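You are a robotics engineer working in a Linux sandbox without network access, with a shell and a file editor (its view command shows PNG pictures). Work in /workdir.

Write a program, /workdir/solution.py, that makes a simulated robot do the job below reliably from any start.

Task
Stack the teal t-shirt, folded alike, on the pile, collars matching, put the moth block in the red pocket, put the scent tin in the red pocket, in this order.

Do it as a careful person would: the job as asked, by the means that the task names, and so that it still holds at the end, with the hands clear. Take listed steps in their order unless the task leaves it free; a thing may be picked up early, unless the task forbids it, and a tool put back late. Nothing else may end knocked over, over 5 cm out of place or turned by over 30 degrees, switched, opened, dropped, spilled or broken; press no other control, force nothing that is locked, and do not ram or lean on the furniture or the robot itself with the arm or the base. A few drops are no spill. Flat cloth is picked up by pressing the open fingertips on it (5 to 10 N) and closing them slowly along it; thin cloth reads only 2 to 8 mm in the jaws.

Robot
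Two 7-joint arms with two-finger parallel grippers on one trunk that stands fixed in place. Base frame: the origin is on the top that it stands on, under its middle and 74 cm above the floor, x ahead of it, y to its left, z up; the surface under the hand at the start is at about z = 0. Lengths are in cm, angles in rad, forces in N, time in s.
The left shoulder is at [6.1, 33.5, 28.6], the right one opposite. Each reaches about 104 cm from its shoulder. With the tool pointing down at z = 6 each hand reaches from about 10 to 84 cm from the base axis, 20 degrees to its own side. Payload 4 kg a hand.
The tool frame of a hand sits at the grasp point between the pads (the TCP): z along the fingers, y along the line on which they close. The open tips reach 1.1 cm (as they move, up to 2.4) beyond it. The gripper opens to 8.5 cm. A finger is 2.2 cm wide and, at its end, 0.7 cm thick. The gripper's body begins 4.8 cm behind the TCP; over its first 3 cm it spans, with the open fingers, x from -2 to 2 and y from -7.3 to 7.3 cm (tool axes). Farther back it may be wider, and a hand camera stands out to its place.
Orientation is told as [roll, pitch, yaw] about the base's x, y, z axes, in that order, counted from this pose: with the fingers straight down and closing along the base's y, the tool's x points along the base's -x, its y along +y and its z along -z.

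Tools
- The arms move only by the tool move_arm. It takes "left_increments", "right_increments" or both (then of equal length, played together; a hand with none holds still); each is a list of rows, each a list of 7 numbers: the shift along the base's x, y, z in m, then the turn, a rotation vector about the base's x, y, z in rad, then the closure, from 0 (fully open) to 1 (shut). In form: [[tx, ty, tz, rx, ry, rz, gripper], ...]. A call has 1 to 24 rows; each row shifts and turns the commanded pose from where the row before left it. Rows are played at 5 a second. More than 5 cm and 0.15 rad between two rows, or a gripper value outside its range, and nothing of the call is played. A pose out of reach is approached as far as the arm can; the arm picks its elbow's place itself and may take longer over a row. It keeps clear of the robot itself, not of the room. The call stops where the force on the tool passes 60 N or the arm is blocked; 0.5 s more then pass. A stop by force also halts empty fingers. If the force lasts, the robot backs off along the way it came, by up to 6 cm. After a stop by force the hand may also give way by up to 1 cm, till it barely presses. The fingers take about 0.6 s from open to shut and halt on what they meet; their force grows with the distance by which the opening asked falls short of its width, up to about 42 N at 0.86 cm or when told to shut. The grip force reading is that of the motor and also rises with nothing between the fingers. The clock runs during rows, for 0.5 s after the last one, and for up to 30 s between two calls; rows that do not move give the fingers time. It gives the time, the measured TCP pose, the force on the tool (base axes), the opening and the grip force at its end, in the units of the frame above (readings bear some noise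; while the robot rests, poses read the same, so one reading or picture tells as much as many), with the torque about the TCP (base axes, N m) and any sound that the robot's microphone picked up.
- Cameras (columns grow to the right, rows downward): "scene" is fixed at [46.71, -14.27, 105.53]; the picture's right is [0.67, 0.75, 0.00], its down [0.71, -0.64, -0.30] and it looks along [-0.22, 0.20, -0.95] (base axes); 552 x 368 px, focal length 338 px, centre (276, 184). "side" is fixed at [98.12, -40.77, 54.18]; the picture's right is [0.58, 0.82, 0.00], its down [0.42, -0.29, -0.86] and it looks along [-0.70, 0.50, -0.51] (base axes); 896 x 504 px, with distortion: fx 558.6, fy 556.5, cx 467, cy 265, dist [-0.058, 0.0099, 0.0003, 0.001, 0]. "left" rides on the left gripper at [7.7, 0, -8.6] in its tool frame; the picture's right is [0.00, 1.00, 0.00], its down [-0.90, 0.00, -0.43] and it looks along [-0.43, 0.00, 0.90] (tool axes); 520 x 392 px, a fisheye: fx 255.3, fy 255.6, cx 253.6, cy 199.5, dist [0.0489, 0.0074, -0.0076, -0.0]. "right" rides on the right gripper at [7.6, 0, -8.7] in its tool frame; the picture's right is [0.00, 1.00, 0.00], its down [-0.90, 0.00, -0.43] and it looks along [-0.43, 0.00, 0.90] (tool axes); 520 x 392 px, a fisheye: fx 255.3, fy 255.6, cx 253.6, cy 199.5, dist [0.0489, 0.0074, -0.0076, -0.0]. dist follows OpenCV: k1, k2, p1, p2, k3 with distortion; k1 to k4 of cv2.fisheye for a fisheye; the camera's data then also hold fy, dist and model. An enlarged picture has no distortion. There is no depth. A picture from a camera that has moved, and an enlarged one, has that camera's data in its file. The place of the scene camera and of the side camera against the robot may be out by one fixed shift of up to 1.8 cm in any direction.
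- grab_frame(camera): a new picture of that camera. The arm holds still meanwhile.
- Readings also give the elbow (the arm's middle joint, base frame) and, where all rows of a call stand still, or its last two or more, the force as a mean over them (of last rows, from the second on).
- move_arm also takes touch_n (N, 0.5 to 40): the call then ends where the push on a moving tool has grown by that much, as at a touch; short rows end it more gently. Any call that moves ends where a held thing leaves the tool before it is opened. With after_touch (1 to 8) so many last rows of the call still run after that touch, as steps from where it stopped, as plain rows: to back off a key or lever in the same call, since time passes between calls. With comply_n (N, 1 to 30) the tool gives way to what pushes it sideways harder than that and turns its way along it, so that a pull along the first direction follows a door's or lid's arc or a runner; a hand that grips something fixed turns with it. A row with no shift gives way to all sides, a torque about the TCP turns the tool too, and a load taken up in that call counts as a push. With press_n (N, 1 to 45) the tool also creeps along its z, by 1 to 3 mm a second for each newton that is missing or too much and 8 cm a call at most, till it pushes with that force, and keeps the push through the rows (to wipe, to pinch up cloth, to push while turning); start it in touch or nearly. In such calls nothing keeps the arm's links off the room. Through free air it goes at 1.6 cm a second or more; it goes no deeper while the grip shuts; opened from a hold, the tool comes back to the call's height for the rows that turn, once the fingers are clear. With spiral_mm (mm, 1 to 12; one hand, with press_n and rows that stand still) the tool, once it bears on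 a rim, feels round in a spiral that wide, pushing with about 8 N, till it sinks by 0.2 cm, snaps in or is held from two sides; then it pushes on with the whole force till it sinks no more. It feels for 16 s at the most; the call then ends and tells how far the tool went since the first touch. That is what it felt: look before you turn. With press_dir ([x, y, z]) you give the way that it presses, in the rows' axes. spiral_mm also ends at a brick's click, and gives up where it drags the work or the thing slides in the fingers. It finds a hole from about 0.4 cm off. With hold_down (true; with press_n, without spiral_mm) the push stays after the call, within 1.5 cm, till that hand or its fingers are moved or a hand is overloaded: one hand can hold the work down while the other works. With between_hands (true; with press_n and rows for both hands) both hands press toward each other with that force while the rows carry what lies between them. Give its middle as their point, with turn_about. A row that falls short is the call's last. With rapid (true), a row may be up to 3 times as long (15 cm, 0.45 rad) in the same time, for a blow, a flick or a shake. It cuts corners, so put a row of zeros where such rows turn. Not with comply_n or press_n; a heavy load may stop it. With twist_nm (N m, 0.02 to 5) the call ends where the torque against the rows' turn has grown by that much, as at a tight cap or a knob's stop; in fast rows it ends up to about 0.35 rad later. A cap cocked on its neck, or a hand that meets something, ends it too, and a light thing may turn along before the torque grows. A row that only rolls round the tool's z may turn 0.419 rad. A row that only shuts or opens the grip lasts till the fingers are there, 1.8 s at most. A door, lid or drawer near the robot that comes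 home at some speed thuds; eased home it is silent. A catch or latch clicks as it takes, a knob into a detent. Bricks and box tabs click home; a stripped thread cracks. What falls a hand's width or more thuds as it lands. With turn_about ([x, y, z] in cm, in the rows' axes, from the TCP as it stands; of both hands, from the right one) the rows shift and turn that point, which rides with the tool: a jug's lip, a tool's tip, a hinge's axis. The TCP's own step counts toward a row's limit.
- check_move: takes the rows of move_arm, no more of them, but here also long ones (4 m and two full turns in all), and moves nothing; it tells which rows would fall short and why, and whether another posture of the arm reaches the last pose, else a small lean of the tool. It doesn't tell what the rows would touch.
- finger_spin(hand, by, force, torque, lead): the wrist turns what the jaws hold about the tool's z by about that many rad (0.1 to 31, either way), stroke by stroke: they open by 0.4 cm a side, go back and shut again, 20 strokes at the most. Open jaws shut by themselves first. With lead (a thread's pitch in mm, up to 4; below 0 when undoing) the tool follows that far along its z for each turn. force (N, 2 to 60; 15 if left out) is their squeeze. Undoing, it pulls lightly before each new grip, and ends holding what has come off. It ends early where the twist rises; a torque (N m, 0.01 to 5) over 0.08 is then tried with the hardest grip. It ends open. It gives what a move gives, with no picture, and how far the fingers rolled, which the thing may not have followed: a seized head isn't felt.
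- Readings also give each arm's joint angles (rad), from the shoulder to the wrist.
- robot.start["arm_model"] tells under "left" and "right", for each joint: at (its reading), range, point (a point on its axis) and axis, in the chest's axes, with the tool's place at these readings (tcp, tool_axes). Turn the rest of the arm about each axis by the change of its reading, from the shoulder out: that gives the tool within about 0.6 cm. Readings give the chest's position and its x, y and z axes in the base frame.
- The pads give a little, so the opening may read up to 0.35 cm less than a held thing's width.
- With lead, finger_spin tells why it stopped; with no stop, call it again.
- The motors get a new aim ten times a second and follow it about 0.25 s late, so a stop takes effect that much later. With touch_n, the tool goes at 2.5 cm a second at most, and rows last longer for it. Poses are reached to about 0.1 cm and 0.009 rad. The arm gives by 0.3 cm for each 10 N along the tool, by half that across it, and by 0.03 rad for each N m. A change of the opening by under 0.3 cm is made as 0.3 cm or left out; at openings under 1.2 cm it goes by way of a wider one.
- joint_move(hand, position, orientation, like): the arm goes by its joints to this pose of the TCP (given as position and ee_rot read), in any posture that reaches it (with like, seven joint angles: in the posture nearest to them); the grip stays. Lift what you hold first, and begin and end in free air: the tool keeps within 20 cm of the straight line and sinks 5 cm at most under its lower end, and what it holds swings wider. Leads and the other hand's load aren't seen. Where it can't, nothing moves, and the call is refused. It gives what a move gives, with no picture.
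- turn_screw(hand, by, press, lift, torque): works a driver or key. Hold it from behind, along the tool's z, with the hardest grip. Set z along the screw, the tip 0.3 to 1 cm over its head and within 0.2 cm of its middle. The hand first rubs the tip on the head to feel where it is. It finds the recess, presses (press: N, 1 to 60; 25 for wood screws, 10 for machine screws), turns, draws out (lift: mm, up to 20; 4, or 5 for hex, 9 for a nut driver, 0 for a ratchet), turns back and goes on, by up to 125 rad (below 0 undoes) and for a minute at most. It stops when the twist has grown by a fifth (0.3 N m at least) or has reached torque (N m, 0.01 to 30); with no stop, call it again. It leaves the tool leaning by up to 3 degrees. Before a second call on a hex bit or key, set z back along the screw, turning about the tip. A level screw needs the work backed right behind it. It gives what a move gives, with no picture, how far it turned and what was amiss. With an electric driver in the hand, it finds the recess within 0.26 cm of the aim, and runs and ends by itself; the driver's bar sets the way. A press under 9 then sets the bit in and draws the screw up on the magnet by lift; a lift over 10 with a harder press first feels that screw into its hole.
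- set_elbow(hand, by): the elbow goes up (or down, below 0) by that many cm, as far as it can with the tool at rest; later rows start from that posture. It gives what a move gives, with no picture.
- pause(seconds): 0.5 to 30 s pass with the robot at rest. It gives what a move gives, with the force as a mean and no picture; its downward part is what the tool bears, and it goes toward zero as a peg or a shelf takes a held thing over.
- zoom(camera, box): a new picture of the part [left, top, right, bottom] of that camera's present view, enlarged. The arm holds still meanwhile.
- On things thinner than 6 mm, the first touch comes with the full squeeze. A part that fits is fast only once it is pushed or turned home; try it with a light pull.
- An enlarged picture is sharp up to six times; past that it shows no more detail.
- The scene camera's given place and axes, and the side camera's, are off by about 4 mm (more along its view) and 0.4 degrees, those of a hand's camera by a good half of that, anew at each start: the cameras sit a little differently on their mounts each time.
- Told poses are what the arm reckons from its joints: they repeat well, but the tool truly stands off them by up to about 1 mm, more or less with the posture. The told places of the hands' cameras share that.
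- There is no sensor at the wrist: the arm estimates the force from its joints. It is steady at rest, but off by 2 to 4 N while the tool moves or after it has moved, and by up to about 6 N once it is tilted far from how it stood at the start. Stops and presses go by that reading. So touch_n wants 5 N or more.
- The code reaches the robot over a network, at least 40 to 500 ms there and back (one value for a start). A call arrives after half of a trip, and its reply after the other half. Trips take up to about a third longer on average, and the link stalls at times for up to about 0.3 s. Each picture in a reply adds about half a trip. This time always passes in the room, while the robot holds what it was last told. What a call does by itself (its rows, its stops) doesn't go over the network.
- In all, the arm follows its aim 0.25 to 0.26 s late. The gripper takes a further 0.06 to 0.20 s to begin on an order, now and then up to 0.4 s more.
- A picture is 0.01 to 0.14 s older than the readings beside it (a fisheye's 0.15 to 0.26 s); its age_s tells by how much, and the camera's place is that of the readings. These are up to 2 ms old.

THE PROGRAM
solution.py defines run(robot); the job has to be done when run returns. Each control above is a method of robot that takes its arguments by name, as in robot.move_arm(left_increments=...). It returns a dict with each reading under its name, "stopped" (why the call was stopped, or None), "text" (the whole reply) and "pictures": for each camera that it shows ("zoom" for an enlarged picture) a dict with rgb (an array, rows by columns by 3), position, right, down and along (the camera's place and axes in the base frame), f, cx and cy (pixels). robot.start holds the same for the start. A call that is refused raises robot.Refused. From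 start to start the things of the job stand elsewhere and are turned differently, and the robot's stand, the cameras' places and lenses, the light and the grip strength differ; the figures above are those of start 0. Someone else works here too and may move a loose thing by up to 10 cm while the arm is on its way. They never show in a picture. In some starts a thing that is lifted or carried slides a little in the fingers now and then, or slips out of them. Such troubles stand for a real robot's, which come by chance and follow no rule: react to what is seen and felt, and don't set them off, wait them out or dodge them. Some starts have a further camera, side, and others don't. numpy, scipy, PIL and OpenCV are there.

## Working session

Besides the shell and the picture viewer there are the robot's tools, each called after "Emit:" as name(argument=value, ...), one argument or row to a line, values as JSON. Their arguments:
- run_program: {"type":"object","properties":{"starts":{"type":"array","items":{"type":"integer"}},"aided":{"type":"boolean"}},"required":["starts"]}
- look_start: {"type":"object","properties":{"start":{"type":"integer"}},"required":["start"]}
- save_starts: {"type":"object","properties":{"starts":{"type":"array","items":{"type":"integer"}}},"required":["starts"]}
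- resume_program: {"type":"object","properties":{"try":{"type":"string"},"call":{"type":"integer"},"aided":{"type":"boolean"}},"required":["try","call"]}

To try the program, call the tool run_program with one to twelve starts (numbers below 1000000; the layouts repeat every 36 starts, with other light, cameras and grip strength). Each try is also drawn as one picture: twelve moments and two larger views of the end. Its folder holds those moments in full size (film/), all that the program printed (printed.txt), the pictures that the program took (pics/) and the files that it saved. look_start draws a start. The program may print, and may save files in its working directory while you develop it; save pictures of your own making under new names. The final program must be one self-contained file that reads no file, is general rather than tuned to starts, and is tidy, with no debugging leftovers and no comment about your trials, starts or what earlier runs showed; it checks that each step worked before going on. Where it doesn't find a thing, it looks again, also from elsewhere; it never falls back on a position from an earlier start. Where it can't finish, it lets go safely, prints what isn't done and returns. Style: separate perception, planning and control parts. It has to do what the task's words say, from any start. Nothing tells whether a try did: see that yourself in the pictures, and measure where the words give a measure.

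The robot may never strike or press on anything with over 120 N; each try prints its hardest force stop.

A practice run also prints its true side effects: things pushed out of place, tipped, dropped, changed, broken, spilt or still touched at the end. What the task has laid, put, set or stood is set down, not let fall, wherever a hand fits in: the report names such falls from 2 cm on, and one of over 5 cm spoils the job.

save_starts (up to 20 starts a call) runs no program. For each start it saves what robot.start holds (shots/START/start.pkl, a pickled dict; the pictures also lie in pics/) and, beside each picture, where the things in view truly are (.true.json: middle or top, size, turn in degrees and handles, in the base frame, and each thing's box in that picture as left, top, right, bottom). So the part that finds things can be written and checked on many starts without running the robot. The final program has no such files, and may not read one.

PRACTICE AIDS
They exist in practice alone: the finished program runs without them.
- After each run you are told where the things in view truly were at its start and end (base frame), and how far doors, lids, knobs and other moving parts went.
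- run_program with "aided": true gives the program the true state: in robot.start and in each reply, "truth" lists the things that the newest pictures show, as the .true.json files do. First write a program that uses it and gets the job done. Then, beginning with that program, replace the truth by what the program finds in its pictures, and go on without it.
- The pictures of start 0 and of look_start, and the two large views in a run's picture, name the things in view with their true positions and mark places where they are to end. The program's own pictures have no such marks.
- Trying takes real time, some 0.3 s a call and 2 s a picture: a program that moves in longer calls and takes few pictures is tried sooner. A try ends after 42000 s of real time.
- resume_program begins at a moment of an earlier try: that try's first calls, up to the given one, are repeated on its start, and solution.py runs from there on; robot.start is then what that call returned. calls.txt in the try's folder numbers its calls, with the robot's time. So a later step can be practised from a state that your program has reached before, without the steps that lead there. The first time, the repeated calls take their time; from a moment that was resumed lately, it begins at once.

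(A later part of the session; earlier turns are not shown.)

View /workdir/tmp/m.png

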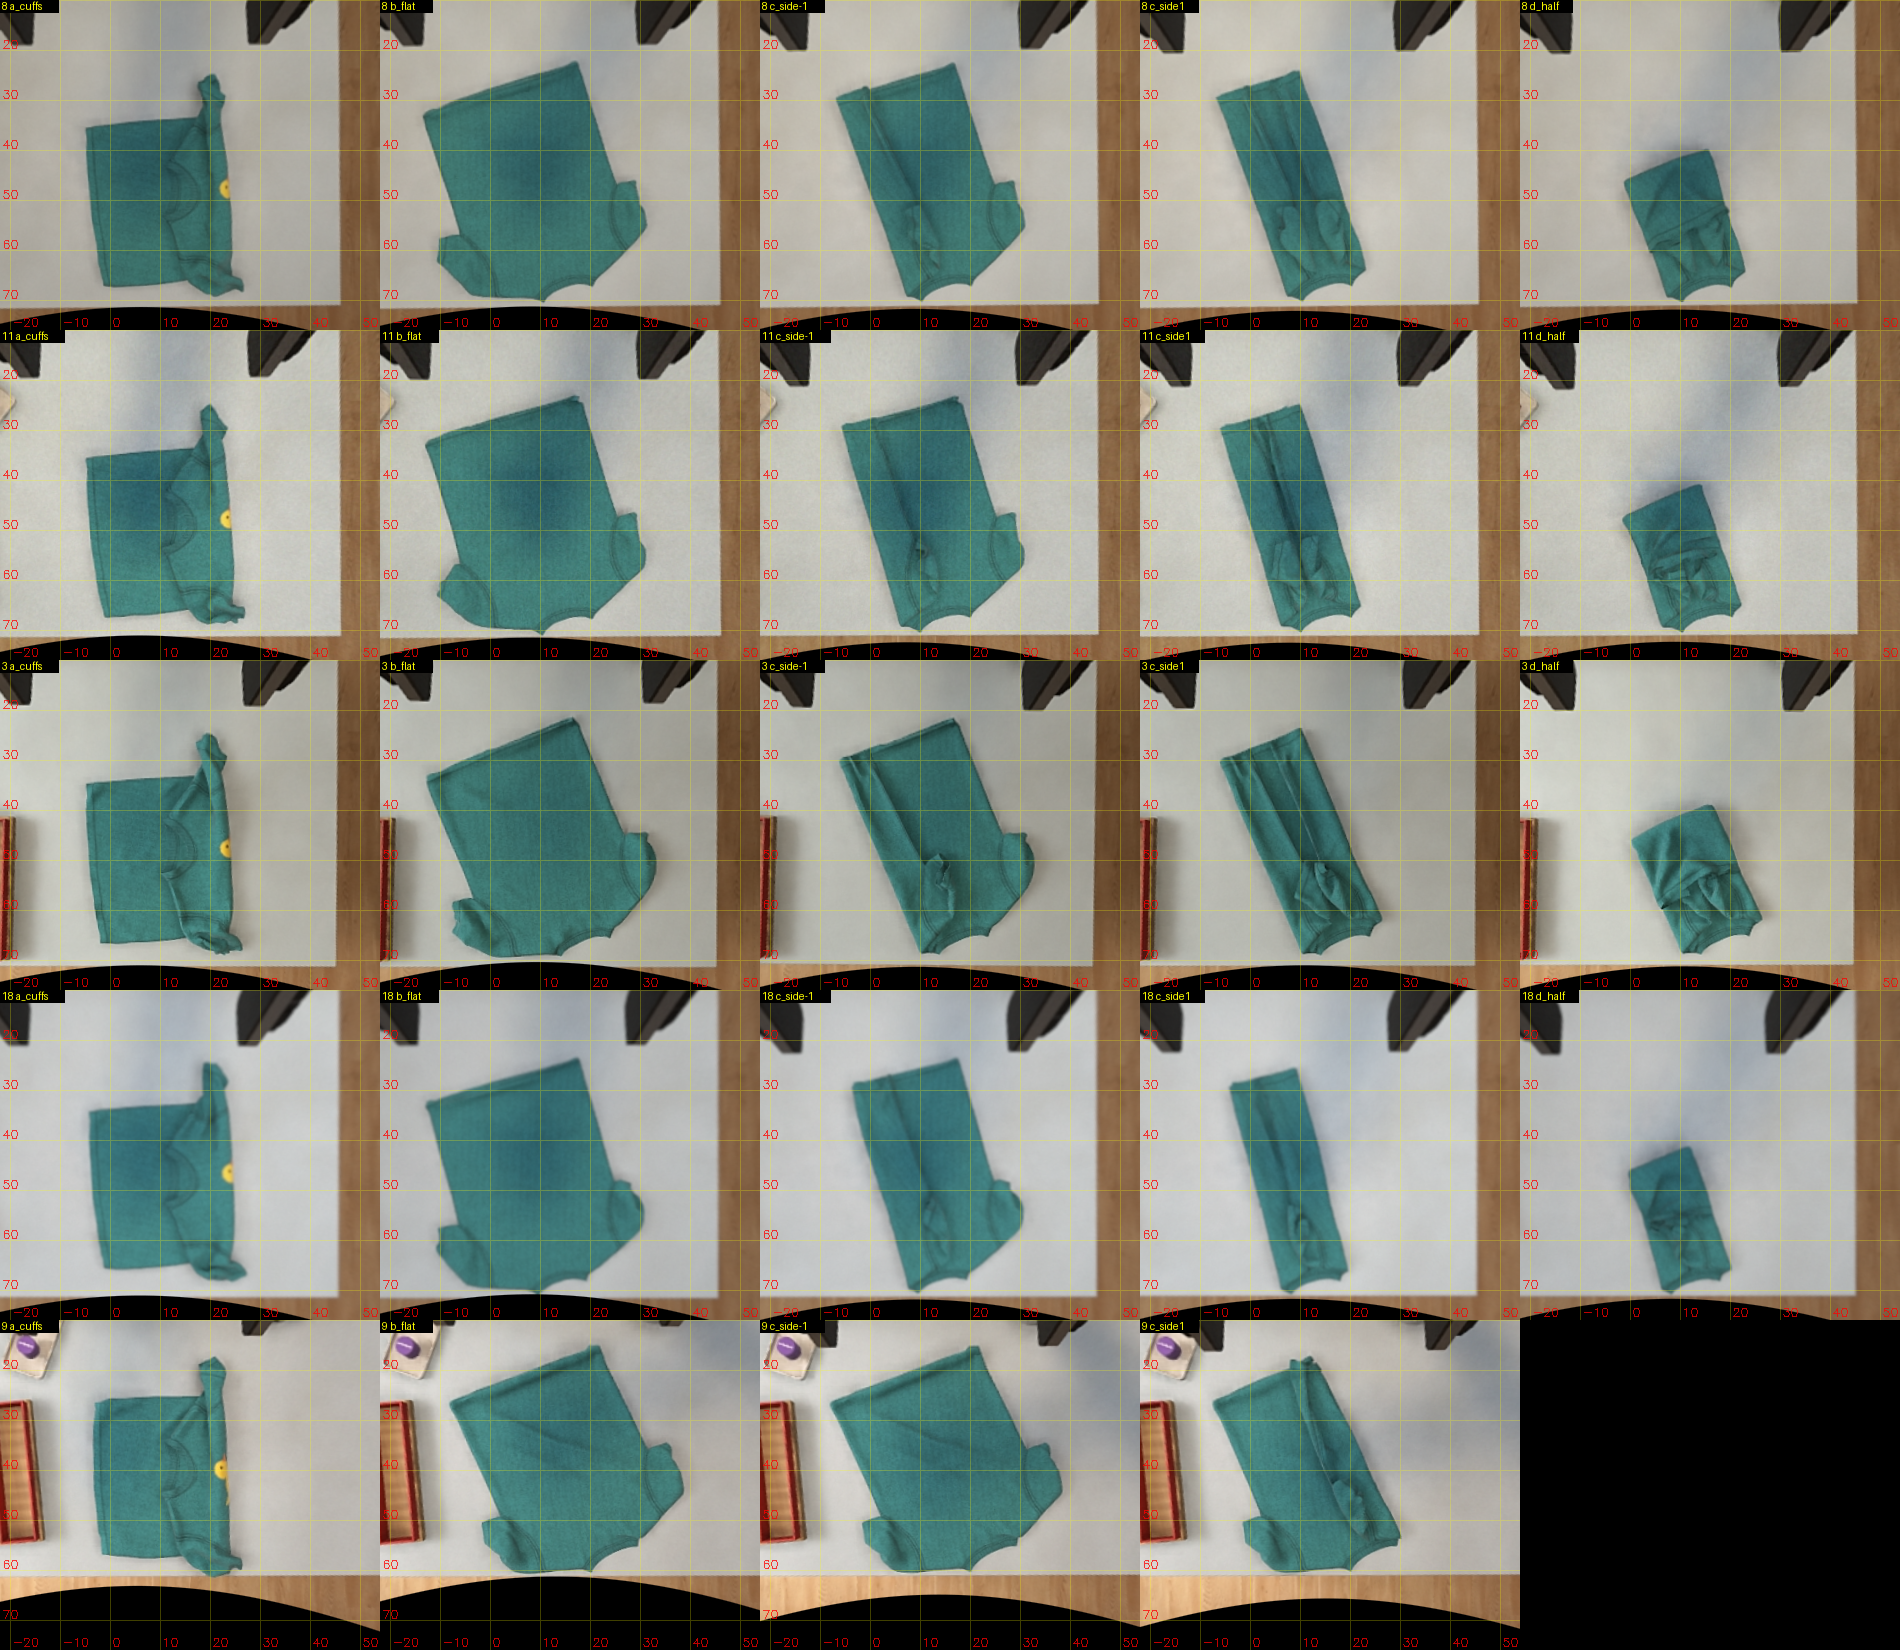

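```bash
cd /workdir && ls && ls runs dev && cat dev/lib.py
```

```text
dev
montage.py
pics
runs
shots
solution.py
start0
tmp
dev:
cam.py
dry3.py
e2.py
e3.py
kin.py
lib.py
mock.py
sheet.py

runs:
002_start0
003_start3
003_start6
003_start8
004_start0
004_start11
004_start18
004_start3
004_start4
004_start6
004_start8
004_start9
import time, os, json
import cv2
import numpy as np
from PIL import Image
from scipy.spatial.transform import Rotation as Rot

HANDS=('left','right')
SHOULDER={'left':np.array([6.,33.5,28.6]),'right':np.array([6.,-33.5,28.6])}
TIP=2.4
def unit(a): return np.array([np.cos(a),np.sin(a)])
def angle(v): return float(np.arctan2(v[1],v[0]))
def wrap(a): return (a+np.pi)%(2*np.pi)-np.pi
def perp(v): return np.array([-v[1],v[0]])
def normed(v): return np.asarray(v,float)/np.linalg.norm(v)
def azimuth(h,p): return angle(np.asarray(p)[:2]-SHOULDER[h][:2])

class Pose:
    """tip position, heading of the camera side, lean of the fingers, opening in cm"""
    def __init__(s,xy,z,heading,lean=(0,0),gap=0.):
        s.xy=np.array(xy,float)[:2]; s.z=float(z); s.heading=float(heading); s.lean=np.array(lean,float); s.gap=float(gap)
    def but(s,**k): return Pose(**{**vars(s),**k})
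    def mix(s,o,t): return Pose(**{k:v+(getattr(o,k)-v)*t for k,v in vars(s).items()})
    def rot(s): return Rot.from_rotvec([s.lean[1],-s.lean[0],0])*Rot.from_euler('z',s.heading+np.pi)
    def tcp(s): return np.r_[s.xy,s.z]-TIP*s.rot().apply([0,0,-1])

def within_reach(h,xy,z,lean,near=26.5,far=71.):
    t=np.linalg.norm(lean); d=np.r_[np.sinc(t/np.pi)*np.asarray(lean),-np.cos(t)]
    w=np.r_[xy,z]-33.35*d-SHOULDER[h]; D=np.linalg.norm(w)
    if not near<=D<=far or np.hypot(*w[:2])<12: return False
    e=w/D; up=normed(np.array([0,0,1.])-e[2]*e); b=np.arccos((D*D+31.4**2-42.1**2)/(2*D*31.4))
    return (np.cos(b)*e-np.sin(b)*up)@d>np.cos(1.9)
def reach(h,xy,z,heading,gap=0.,along=None,base=(0,0)):
    along=unit(azimuth(h,xy)) if along is None else along
    for t in sorted(np.arange(-1.,1.55,.02),key=abs):
        if within_reach(h,xy,z,base+t*along): return Pose(xy,z,heading,base+t*along,gap)
    print('   !! no reach',h,xy,z); return Pose(xy,z,heading,base,gap)

class Arms:
    def __init__(s,robot):
        s.r=robot; s.last=robot.start; s.t0=time.time(); s.truth={}; s.n=0
        s.gap={h:(0. if s.last[h+'_gripper_force']>10 else s.last[h+'_grip_width']) for h in HANDS}
        s.take(robot.start)
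    def take(s,r):
        for x in r.get('truth') or []: s.truth[x['name']]=x
    def pose(s,h):
        R=Rot.from_euler('xyz',s.last[h+'_ee_rot']); d=R.apply([0,0,-1]); t=np.arccos(np.clip(-d[2],-1,1))
        lean=d[:2]/np.sinc(t/np.pi); x=(Rot.from_rotvec([lean[1],-lean[0],0]).inv()*R).apply([-1,0,0])
        p=np.array(s.last[h+'_position'])+TIP*d; q=s.last[h+'_joint angles']
        guess=azimuth(h,p)+(-q[6] if h=='left' else q[6])
        return Pose(p[:2],p[2],guess+wrap(angle(x)-guess),lean,s.gap[h])
    def log(s,what,t,c0):
        r=s.last
        print(f"[{time.time()-s.t0:5.0f}s #{s.n}] {what} real {time.time()-t:.0f} sim {r['clock']-c0:.1f} stop {r['stopped']}",*[f"\n      {h[0]} {np.round([*s.pose(h).xy,s.pose(h).z],1).tolist()} F {r[h+'_ft_force']} w {r[h+'_grip_width']} q {np.round(r[h+'_joint angles'],1).tolist()}" for h in HANDS],*['\n      ! '+l for l in r['text'].split('\n') if not l.startswith(('clock','left_','right_','chest')) and 'joints allow' not in l],flush=True)
    def joint(s,h,P,like=None):
        t=time.time(); c0=s.last['clock']; s.n+=1
        kw={} if like is None else {'like':like}
        s.last=s.r.joint_move(hand=h,position=P.tcp().tolist(),orientation=P.rot().as_euler('xyz').tolist(),**kw); s.log('joint',t,c0)
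    def rows(s,ways,big=1):
        used=[h for h in HANDS if any(h in w for w in ways)]
        cur={h:s.pose(h) for h in used}; rows={h:[] for h in used}
        for w in ways:
            N=w.get('n',1); step=w.get('step',4.9*big)/100
            while True:
                part={}
                for h in used:
                    P=[cur[h].mix(w.get(h,cur[h]),i/N) for i in range(N+1)]
                    part[h]=np.array([np.r_[(b.tcp()-a.tcp())/100,(b.rot()*a.rot().inv()).as_rotvec(),np.clip(1-b.gap/8.5,0,1)] for a,b in zip(P,P[1:])])
                over=max(max(np.linalg.norm(r[:,:3],axis=1).max()/step,np.linalg.norm(r[:,3:6],axis=1).max()/(.148*big),abs(w.get(h,cur[h]).heading-cur[h].heading)/N/3) for h,r in part.items())
                if over<=1: break
                N=max(N+1,int(N*over))
            for h in used: rows[h]+=part[h].tolist(); cur[h]=w.get(h,cur[h])
        return rows,cur
    def go(s,*ways,name='',**kw):
        rows,cur=s.rows(ways,2.9 if kw.get('rapid') else 1); N=len(next(iter(rows.values())))
        for i in range(0,N,24):
            t=time.time(); c0=s.last['clock']; s.n+=1
            s.last=s.r.move_arm(**{h+'_increments':r[i:i+24] for h,r in rows.items()},**kw); s.log(f'{name} rows {min(24,N-i)}',t,c0)
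            if s.last['stopped']: break
        for h in cur: s.gap[h]=cur[h].gap
        return s.last
    def snap(s,cam):
        s.n+=1; r=s.r.grab_frame(camera=cam); s.take(r); T=s.truth['teal t-shirt']
        print(f'   snap #{s.n} {cam}',{k:v for k,v in T.items() if k in('own_corners','neck','lies_open','top_z')},flush=True)
        return r['pictures'][cam]
def startno(): return int(os.getcwd().split('start')[-1].split('_')[0])

def project(c,P):
    P=np.asarray(P,float)-c['position']; x=P@np.array(c['right']); y=P@np.array(c['down']); z=P@np.array(c['along'])
    r=np.hypot(x,y)+1e-9; t=np.arctan2(r,z); k=c['dist']; td=t*(1+k[0]*t**2+k[1]*t**4+k[2]*t**6+k[3]*t**8)
    u=np.where(t>1.2,1e3,x/r*td); v=y/r*td
    return np.stack([c['f']*u+c['cx'],c['fy']*v+c['cy']],-1)
X0,X1,Y0,Y1,PX=0,80,-75,70,5
def ortho(c,z):
    X,Y=np.meshgrid(np.arange(X0,X1,1/PX),np.arange(Y0,Y1,1/PX),indexing='ij')
    uv=project(c,np.stack([X,Y,np.full_like(X,z)],-1)).astype(np.float32)
    return cv2.remap(c['rgb'],uv[...,0]-.5,uv[...,1]-.5,cv2.INTER_LINEAR)
def outline(c,z,name):
    im=ortho(c,z); Image.fromarray(im).save(name+'.png'); r,g,b=im.astype(float).transpose(2,0,1)
    m=(((g-r)>.2*(g+r)+3)&(b<1.45*g))|((g>.72*r)&(b<.45*g)&(g>110)&(r>g))
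    m=cv2.morphologyEx(m.astype(np.uint8),cv2.MORPH_OPEN,np.ones((3,3)))
    C=max(cv2.findContours(m,cv2.RETR_EXTERNAL,cv2.CHAIN_APPROX_NONE)[0],key=cv2.contourArea)[:,0,::-1]
    return C/PX+[X0,Y0]
def rect(C,u):
    (cx,cy),(a,b),t=cv2.minAreaRect(C.astype(np.float32)); t=np.radians(t)
    t=min((t+k*np.pi/2 for k in range(4)),key=lambda t:abs(wrap(t-angle(u)))); u=unit(t)
    return np.array([cx,cy]),u,np.ptp(C@u),np.ptp(C@perp(u))
```

```bash
cd /workdir && cat dev/e3.py && cat dev/sheet.py && cat montage.py && cat dev/mock.py dev/dry3.py
```

```text
FAR={0:71,3:72,4:71,6:71,8:72,11:71,18:73,9:62,12:70,15:73}
VAR={8:dict(two=1,w=18.,gap=4.,ins=3.,th=.3),
     11:dict(two=1,w=16.5,gap=3.,ins=2.2,th=.3),
     4:dict(two=0,w=18.,gap=3.,ins=2.2,th=.3),
     3:dict(two=1,w=18.,gap=3.,ins=2.2,th=.4),
     6:dict(two=0,w=16.5,gap=4.,ins=3.,th=.4),
     18:dict(two=1,w=15.,gap=3.,ins=2.6,th=.3),
     0:dict(two=1,w=17.,gap=3.,ins=2.2,th=.45),
     9:dict(two=1,w=17.,gap=3.5,ins=3.5,th=.45)}
PARK=Pose([42,-28],30,0,[.3,0],8.5)
def look(A,xy,name,z=.3):
    L=reach('left',np.array(xy)-[5,0],40,0,8.5,base=np.array([.12,0]))
    A.go(dict(left=A.pose('left').but(z=max(A.pose('left').z,14)),right=A.pose('right').but(z=max(A.pose('right').z,14))),dict(left=L,right=PARK),name='look',rapid=True)
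    c=A.snap('left')
    if 'side' in A.r.start['pictures']: A.snap('side')
    return outline(c,z,name)
def shirt(A):
    T=A.truth['teal t-shirt']; return [np.array(p[:2]) for p in T['own_corners']]+[np.array(T['neck'][:2])]
def near_heading(h,xy,head,period=np.pi,ref=None):
    ref=azimuth(h,xy) if ref is None else ref
    return ref+((head-ref+period/2)%period-period/2)
def pinch(A,grips,z0=.7,press=7,name=''):
    """grips: hand -> (pose at the table with open jaws, shift while closing)"""
    A.go({h:P.but(z=20) for h,(P,d) in grips.items()},{h:P.but(z=8) for h,(P,d) in grips.items()},name=name+' above')
    A.go({h:P.but(z=z0+1.1*np.sin(np.linalg.norm(P.lean))) for h,(P,d) in grips.items()},name=name+' down')
    now={h:A.pose(h) for h in grips}
    A.go(dict(n=2,**now),dict(n=5,**{h:now[h].but(xy=now[h].xy+d,gap=0) for h,(P,d) in grips.items()}),press_n=press,name=name+' pinch')
    return {h:A.pose(h) for h in grips}
def edge_grip(h,edge,inward,gap,ins,ref=None,base=(0,0)):
    xy=edge+inward*(ins-gap/2); head=near_heading(h,xy,angle(inward)+np.pi/2,ref=ref)
    return reach(h,xy,.5,head,gap,along=unit(head),base=np.array(base,float)),inward*(gap/2-.25)
def pair(P,mid,across,span,z,turn,base=None):
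    """across points from the right hand to the left"""
    return {h:reach(h,mid+sg*across*span/2,z,P[h].heading+turn,base=np.zeros(2) if base is None else base*sg) for h,sg in(('left',1),('right',-1))}

def run(robot):
    S=startno(); V=VAR[S]; print(time.ctime(),V); A=Arms(robot); far=FAR[S]
    A.joint('right',PARK,[0,.3,0,1.6,0,.8,0])
    c=np.array(A.truth['teal t-shirt']['centre'][:2])
    A.joint('left',Pose(c-[5,0],35,0,[.15,0],8.5),[0,.3,0,1.6,0,.8,0])
    A.snap('left'); A.snap('right')
    pk=A.truth['red pocket']; edge=pk['top'][1]+4+14*abs(np.cos(np.radians(pk['yaw'])))
    # cuffs
    h1,h2,a,b,N=shirt(A); ab=normed(b-a)
    hr=angle(ab)-np.pi/2 if within_reach('right',a,.5,np.zeros(2)) else azimuth('right',a)
    R=reach('right',a,.5,hr,4.,along=unit(hr)); L=reach('left',b,.5,angle(ab)-np.pi/2,4.,along=-perp(ab))
    P=pinch(A,dict(left=(L,-ab*.05),right=(R,ab*.05)),z0=.9,name='cuffs')
    xm=min(far-24,46); y0=max(edge-1,-12); ex=np.array([1.,0]); t=-angle(ab); ln=np.array([0,.3])
    up=pair(P,(a+b)/2*.5+np.array([xm,y0])*.5,unit(angle(ab)*.7),32,34,t*.3)
    A.go({h:p.but(z=10) for h,p in P.items()},up,pair(P,np.array([xm,y0]),ex,42,36,t),name='lift')
    span=42
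    while span<49:
        f=(A.last['right_ft_force'][0]-A.last['left_ft_force'][0])/2; print('tension',span,f)
        if f>2: break
        span+=3.5; A.go(pair(P,np.array([xm,y0]),ex,span,36,t),name='stretch')
    A.snap('scene')
    e=pair(P,np.array([xm,y0+33]),ex,span-4,3,t); e['right']=reach('right',e['right'].xy,3,e['right'].heading,base=np.array([0,.35]))
    A.go(pair(P,np.array([xm,y0+4]),ex,span,29,t),e,name='lay1')
    P={h:A.pose(h) for h in HANDS}
    A.go({h:p.but(gap=7) for h,p in P.items()},{h:p.but(gap=7,z=10,xy=p.xy+ex*(2 if h=='left' else -1)) for h,p in P.items()},name='release')
    look(A,[xm,y0+18],'a_cuffs')
    # hem
    h1,h2,a,b,N=shirt(A); v=normed(h2-h1); u=-perp(v); width=np.linalg.norm(h2-h1); print('hem',width)
    gl=edge_grip('left',h2-v*1.6,u,V['gap'],V['ins'],ref=0); gr=edge_grip('right',h1+v*1.6,u,V['gap'],V['ins'],ref=0)
    P=pinch(A,dict(left=gl,right=gr),name='hem')
    th=V['th']; U=unit(th); W=perp(U); span=np.linalg.norm(P['left'].xy-P['right'].xy)
    H=np.array([min(far-44.,27),max(edge+18,2)]); turn=wrap(th-angle(u)); mid=(P['left'].xy+P['right'].xy)/2
    G=H+U*V['ins']
    A.go(pair(P,mid+u*8,v,span,18,0),pair(P,(mid+u*12)*.6+(G+U*44)*.4,unit(angle(v)+turn/2),span+.5,44,turn/2),pair(P,G+U*46,W,span+1,45,turn),name='lift2')
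    A.snap('scene')
    A.go(pair(P,G+U*42,W,span+1,38,turn),pair(P,G+U*24,W,span+1,20,turn),pair(P,G+U*4,W,span+.5,3,turn),pair(P,G,W,span,1.,turn),name='lay2')
    P={h:A.pose(h) for h in HANDS}
    A.go(dict(n=3,**{h:p.but(gap=5,xy=p.xy-U*2) for h,p in P.items()}),{h:p.but(gap=5,z=8,xy=p.xy-U*2) for h,p in P.items()},name='release')
    look(A,H+U*20,'b_flat')
    # sides
    h1,h2,a,b,N=shirt(A); v=normed(h2-h1); u=-perp(v); H=(h1+h2)/2
    if N@u-H@u<34: print('not flat'); return
    for sg,hi,ci in((-1,0,3),(1,1,2)):
        pts=shirt(A); inward=-sg*v
        def fold(hands):
            grips={}
            for h,what in hands.items():
                pts=shirt(A)
                grips[h]=edge_grip(h,pts[hi]+u*2,inward,V['gap'],V['ins'],ref=angle(u)) if what=='hem' else edge_grip(h,pts[ci]-inward*1,inward,4.,3.5,ref=angle(u))
            P=pinch(A,grips,name=f'side{sg}')
            ways=[]
            for ph in np.linspace(0,np.pi,7)[1:]:
                w={}
                for h,p in P.items():
                    s=sg*(p.xy-H)@v; r=(2*s-V['w']-1)/2
                    if hands[h]=='hem': r=(2*(16-V['ins'])-V['w']-1)/2+(s-16+V['ins'])/2+.4
                    w[h]=reach(h,p.xy+inward*r*(1-np.cos(ph)),p.z+max(.8*r,2.5)*np.sin(ph)+1.1*ph/np.pi,p.heading)
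                ways.append(dict(step=3.5,**w))
            A.go(*ways,name='fold')
            for h in hands: A.snap(h)
            P={h:A.pose(h) for h in hands}
            A.go(dict(n=3,**{h:p.but(gap=5,xy=p.xy+inward*2.3) for h,p in P.items()}),dict(n=2,**{h:p.but(gap=5,xy=p.xy+inward*4.3,z=p.z+.3) for h,p in P.items()}),{h:p.but(gap=5,z=9,xy=p.xy+inward*5) for h,p in P.items()},name='release')
        if V['two']: fold(dict(right='hem',left='cuff'))
        else:
            fold(dict(left='cuff')); look(A,H+u*20,f'c_cuff{sg}'); fold(dict(right='hem'))
        C=look(A,H+u*20,f'c_side{sg}',z=.8)
        if sg<0:
            h1,h2,a,b,N=shirt(A); u=normed(N-h2); u=unit(angle(u)+np.arctan2(16,41)); v=perp(u); H=h2-v*16
    cen,u,ln,wd=rect(C,u); v=perp(u); print('strip',cen,u,ln,wd)
    if wd>25: return
    # half
    H=cen-u*ln/2; gap=5.
    side=lambda sg: -sg*v*.15
    gl=edge_grip('left',H+v*7.2,unit(angle(u)-.4),gap,3.6,ref=angle(v),base=side(1)); gr=edge_grip('right',H-v*7.2,unit(angle(u)+.4),gap,3.6,ref=angle(-v),base=side(-1))
    P=pinch(A,dict(left=gl,right=gr),z0=1.2,name='half')
    mid=(P['left'].xy+P['right'].xy)/2; span=np.linalg.norm(P['left'].xy-P['right'].xy); pull=8
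    end=H+u*(ln-pull-2.5-3.6); top=H+u*(ln-pull-21.5)
    pr=lambda m,z: dict(step=3.5,**pair(P,m,v,span,z,0,base=-v*.15))
    A.go(pr(mid,6),pr(top-u*6,14.5),pr(top+u*4,13),pr(end-u*4,7),pr(end,2.2),name='halffold')
    P={h:A.pose(h) for h in HANDS}
    A.go(dict(n=3,**{h:p.but(gap=5,xy=p.xy+u*2.3) for h,p in P.items()}),dict(n=2,**{h:p.but(gap=5,xy=p.xy+u*4.3,z=p.z+.3) for h,p in P.items()}),{h:p.but(gap=5,z=10,xy=p.xy+u*5) for h,p in P.items()},name='release')
    C=look(A,end-u*8,'d_half',z=1.2); cen,u,ln,wd=rect(C,u); v=perp(u); print('packet',cen,u,ln,wd)
    # carry
    E=cen+u*(ln/2-1.5); gap=6.5
    gl=edge_grip('left',E+v*6.8,-u,gap,4.5,ref=angle(v),base=side(1)); gr=edge_grip('right',E-v*6.8,-u,gap,4.5,ref=angle(-v),base=side(-1))
    P=pinch(A,dict(left=gl,right=gr),z0=1.6,name='packet')
    mid=(P['left'].xy+P['right'].xy)/2; span=np.linalg.norm(P['left'].xy-P['right'].xy)
    O=A.truth['folded orange t-shirt']; U=unit(np.radians(O['yaw']-90)); W=perp(U); G=np.array(O['centre'][:2])-U*(11.45-6); turn=wrap(angle(U)-angle(u))
    pr=lambda m,z,k=1: dict(step=4,**pair(P,m,unit(angle(v)+turn*k),span,z,turn*k,base=-unit(angle(v)+turn*k)*.15))
    A.go(pr(mid-u*3,8,0),pr(mid-u*12,20,0),pr(mid-u*12,29,0),name='lift3')
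    A.snap('scene')
    if 'side' in robot.start['pictures']: A.snap('side')
    A.go(pr(G+U*20,29),pr(G+U*17,23),pr(G+U*3,9),pr(G,6),name='lay3')
    P={h:A.pose(h) for h in HANDS}
    A.go(dict(n=4,**{h:p.but(gap=6.5,xy=p.xy-U*3) for h,p in P.items()}),{h:p.but(gap=6.5,z=14,xy=p.xy-U*3.5) for h,p in P.items()},name='release')
    A.go(dict(left=Pose([42,15],30,0,[.3,0],8.5),right=Pose(np.array(O['centre'][:2])-[5,0],30,0,[.2,0],8.5)),name='look')
    outline(A.snap('right'),6,'e_pile')
    if 'side' in robot.start['pictures']: A.snap('side')
    print(time.ctime())
import sys,os,glob; sys.path[:0]=['/workdir','/workdir/dev']
from cam import *; from montage import montage
run=sys.argv[1]; starts=sys.argv[2].split(','); names=sys.argv[3].split(',')
ims=[];lab=[]
for s in starts:
    for n in names:
        f=f'runs/{run}_start{s}/{n}.png'
        if not os.path.exists(f): ims.append(np.zeros((10,10,3),np.uint8)); lab.append(''); continue
        im=np.array(Image.open(f)); y0=-70 if n.startswith('e_') else -22
        ims.append(grid(im[50:380,(y0+75)*5:(y0+75+76)*5],10,y0,5)); lab.append(f'{s} {n}')
montage(ims,'tmp/m.png',len(names),labels=lab)
import sys
from PIL import Image, ImageDraw
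def montage(files,out,cols=4,w=None,labels=None):
    ims=[Image.open(f).convert('RGB') if isinstance(f,str) else Image.fromarray(f) for f in files]
    if w: ims=[i.resize((w,int(i.height*w/i.width))) for i in ims]
    W=max(i.width for i in ims);H=max(i.height for i in ims)
    rows=(len(ims)+cols-1)//cols
    M=Image.new('RGB',(W*cols,H*rows))
    for k,i in enumerate(ims):
        M.paste(i,((k%cols)*W,(k//cols)*H))
        t=labels[k] if labels else (files[k] if isinstance(files[k],str) else str(k))
        d=ImageDraw.Draw(M); d.rectangle([(k%cols)*W,(k//cols)*H,(k%cols)*W+6*len(t[-40:])+4,(k//cols)*H+12],fill='black'); d.text(((k%cols)*W+2,(k//cols)*H),t[-40:],fill='yellow')
    M.save(out)
if __name__=='__main__':
    montage(sys.argv[4:],sys.argv[1],int(sys.argv[2]),int(sys.argv[3]) or None)
"""Kinematic dry run: catches coding errors before a costly try."""
import sys,pickle,json,glob,os,numpy as np
from scipy.spatial.transform import Rotation as Rot
class Mock:
    class Refused(Exception): pass
    def __init__(s,n):
        s.start=pickle.load(open(f'/workdir/shots/{n}/start.pkl','rb')); T={}
        for f in glob.glob(f'/workdir/shots/{n}/pics/*.true.json'):
            for t in json.load(open(f))['things']: T[t['name']]=t
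        s.T=T; s.start['truth']=list(T.values()); s.s=dict(s.start); s.s['text']=''
    def fix(s,h):
        R=Rot.from_euler('xyz',s.s[h+'_ee_rot']); p=s.s[h+'_position']; az=np.arctan2(p[1]-(33.5 if h=='left' else -33.5),p[0]-6)
        d=R.apply([0,0,-1]); t=np.arccos(np.clip(-d[2],-1,1)); lean=d[:2]/np.sinc(t/np.pi); x=(Rot.from_rotvec([lean[1],-lean[0],0]).inv()*R).apply([-1,0,0])
        j=(np.arctan2(x[1],x[0])-az)*(-1 if h=='left' else 1); q=list(s.s[h+'_joint angles']); q[6]=q[6]+(j-q[6]+np.pi)%(2*np.pi)-np.pi; s.s[h+'_joint angles']=q
        if abs(q[6])>2.8: print('   MOCK j7',h,q[6])
    def joint_move(s,hand,position,orientation,like=None):
        s.s=dict(s.s); s.s[hand+'_position']=position; s.s[hand+'_ee_rot']=orientation; s.s[hand+'_joint angles']=like; s.fix(hand); return s.s
    def move_arm(s,**k):
        s.s=dict(s.s); big=3 if k.get('rapid') else 1
        for h in('left','right'):
            rows=k.get(h+'_increments',[]); assert len(rows)<=24
            for r in rows:
                assert np.linalg.norm(r[:3])<=.05*big and np.linalg.norm(r[3:6])<=.15*big and 0<=r[6]<=1,r
                s.s[h+'_position']=list(np.array(s.s[h+'_position'])+np.array(r[:3])*100); s.s[h+'_ee_rot']=list((Rot.from_rotvec(r[3:6])*Rot.from_euler('xyz',s.s[h+'_ee_rot'])).as_euler('xyz')); s.fix(h)
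        s.s['clock']+=.5+.2*max(len(k.get(h+'_increments',[])) for h in('left','right')); return s.s
    def grab_frame(s,camera): return dict(s.s,truth=list(s.T.values()),pictures=s.start['pictures'])
import sys,os; sys.path[:0]=['/workdir','/workdir/dev']
import solution as S, numpy as np; from mock import Mock
n=int(sys.argv[1]); os.chdir(f'/workdir/tmp/dry_start{n}'); M=Mock(n); look=S.look
def fake(A,xy,name,z=.3):
    look(A,xy,name,z); T=M.T['teal t-shirt']; xy=np.array(xy,float)
    u=np.array([0,1.]) if name[0]=='a' else S.unit(S.VAR[n]['th']); v=S.perp(u); H=xy-u*(13 if name[0]=='a' else 20)
    T['own_corners']=[list(p)+[0] for p in(H-16*v,H+16*v,H+28*u+26*v,H+28*u-26*v)]; T['neck']=list(H+41*u)+[0]; A.truth['teal t-shirt']=T
    if name[0]=='d': return np.array([xy+a*11*u+b*9*v for a in(-1,1) for b in(-1,1)])
    return np.array([H+a*42*u+b*9*v for a in(0,1) for b in(-1,1)])
S.look=fake; S.run(M)
```

```bash
cd /workdir && python3 dev/sheet.py 004 8,11,3,18 b_flat,c_side-1,c_side1,d_half,e_pile && ls runs/004_start8 runs/004_start8/pics runs/004_start8/film
```

```text
runs/004_start8:
a_cuffs.png
b_flat.png
c_side-1.png
c_side1.png
calls.txt
d_half.png
e_pile.png
film
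film.png
pics
printed.txt
solution.py

runs/004_start8/film:
00_0s.png
01_17s.png
02_28s.png
03_39s.png
04_60s.png
05_67s.png
06_85s.png
07_97s.png
08_108s.png
09_123s.png
10_136s.png
11_153s.png

runs/004_start8/pics:
000_left.json
000_left.png
000_right.json
000_right.png
000_scene.json
000_scene.png
000_side.json
000_side.png
005_left.json
005_left.png
006_right.json
006_right.png
013_scene.json
013_scene.png
018_left.json
018_left.png
019_side.json
019_side.png
026_scene.json
026_scene.png
031_left.json
031_left.png
032_side.json
032_side.png
039_right.json
039_right.png
040_left.json
040_left.png
044_left.json
044_left.png
045_side.json
045_side.png
052_right.json
052_right.png
053_left.json
053_left.png
057_left.json
057_left.png
058_side.json
058_side.png
068_left.json
068_left.png
069_side.json
069_side.png
075_scene.json
075_scene.png
076_side.json
076_side.png
082_right.json
082_right.png
083_side.json
083_side.png
```

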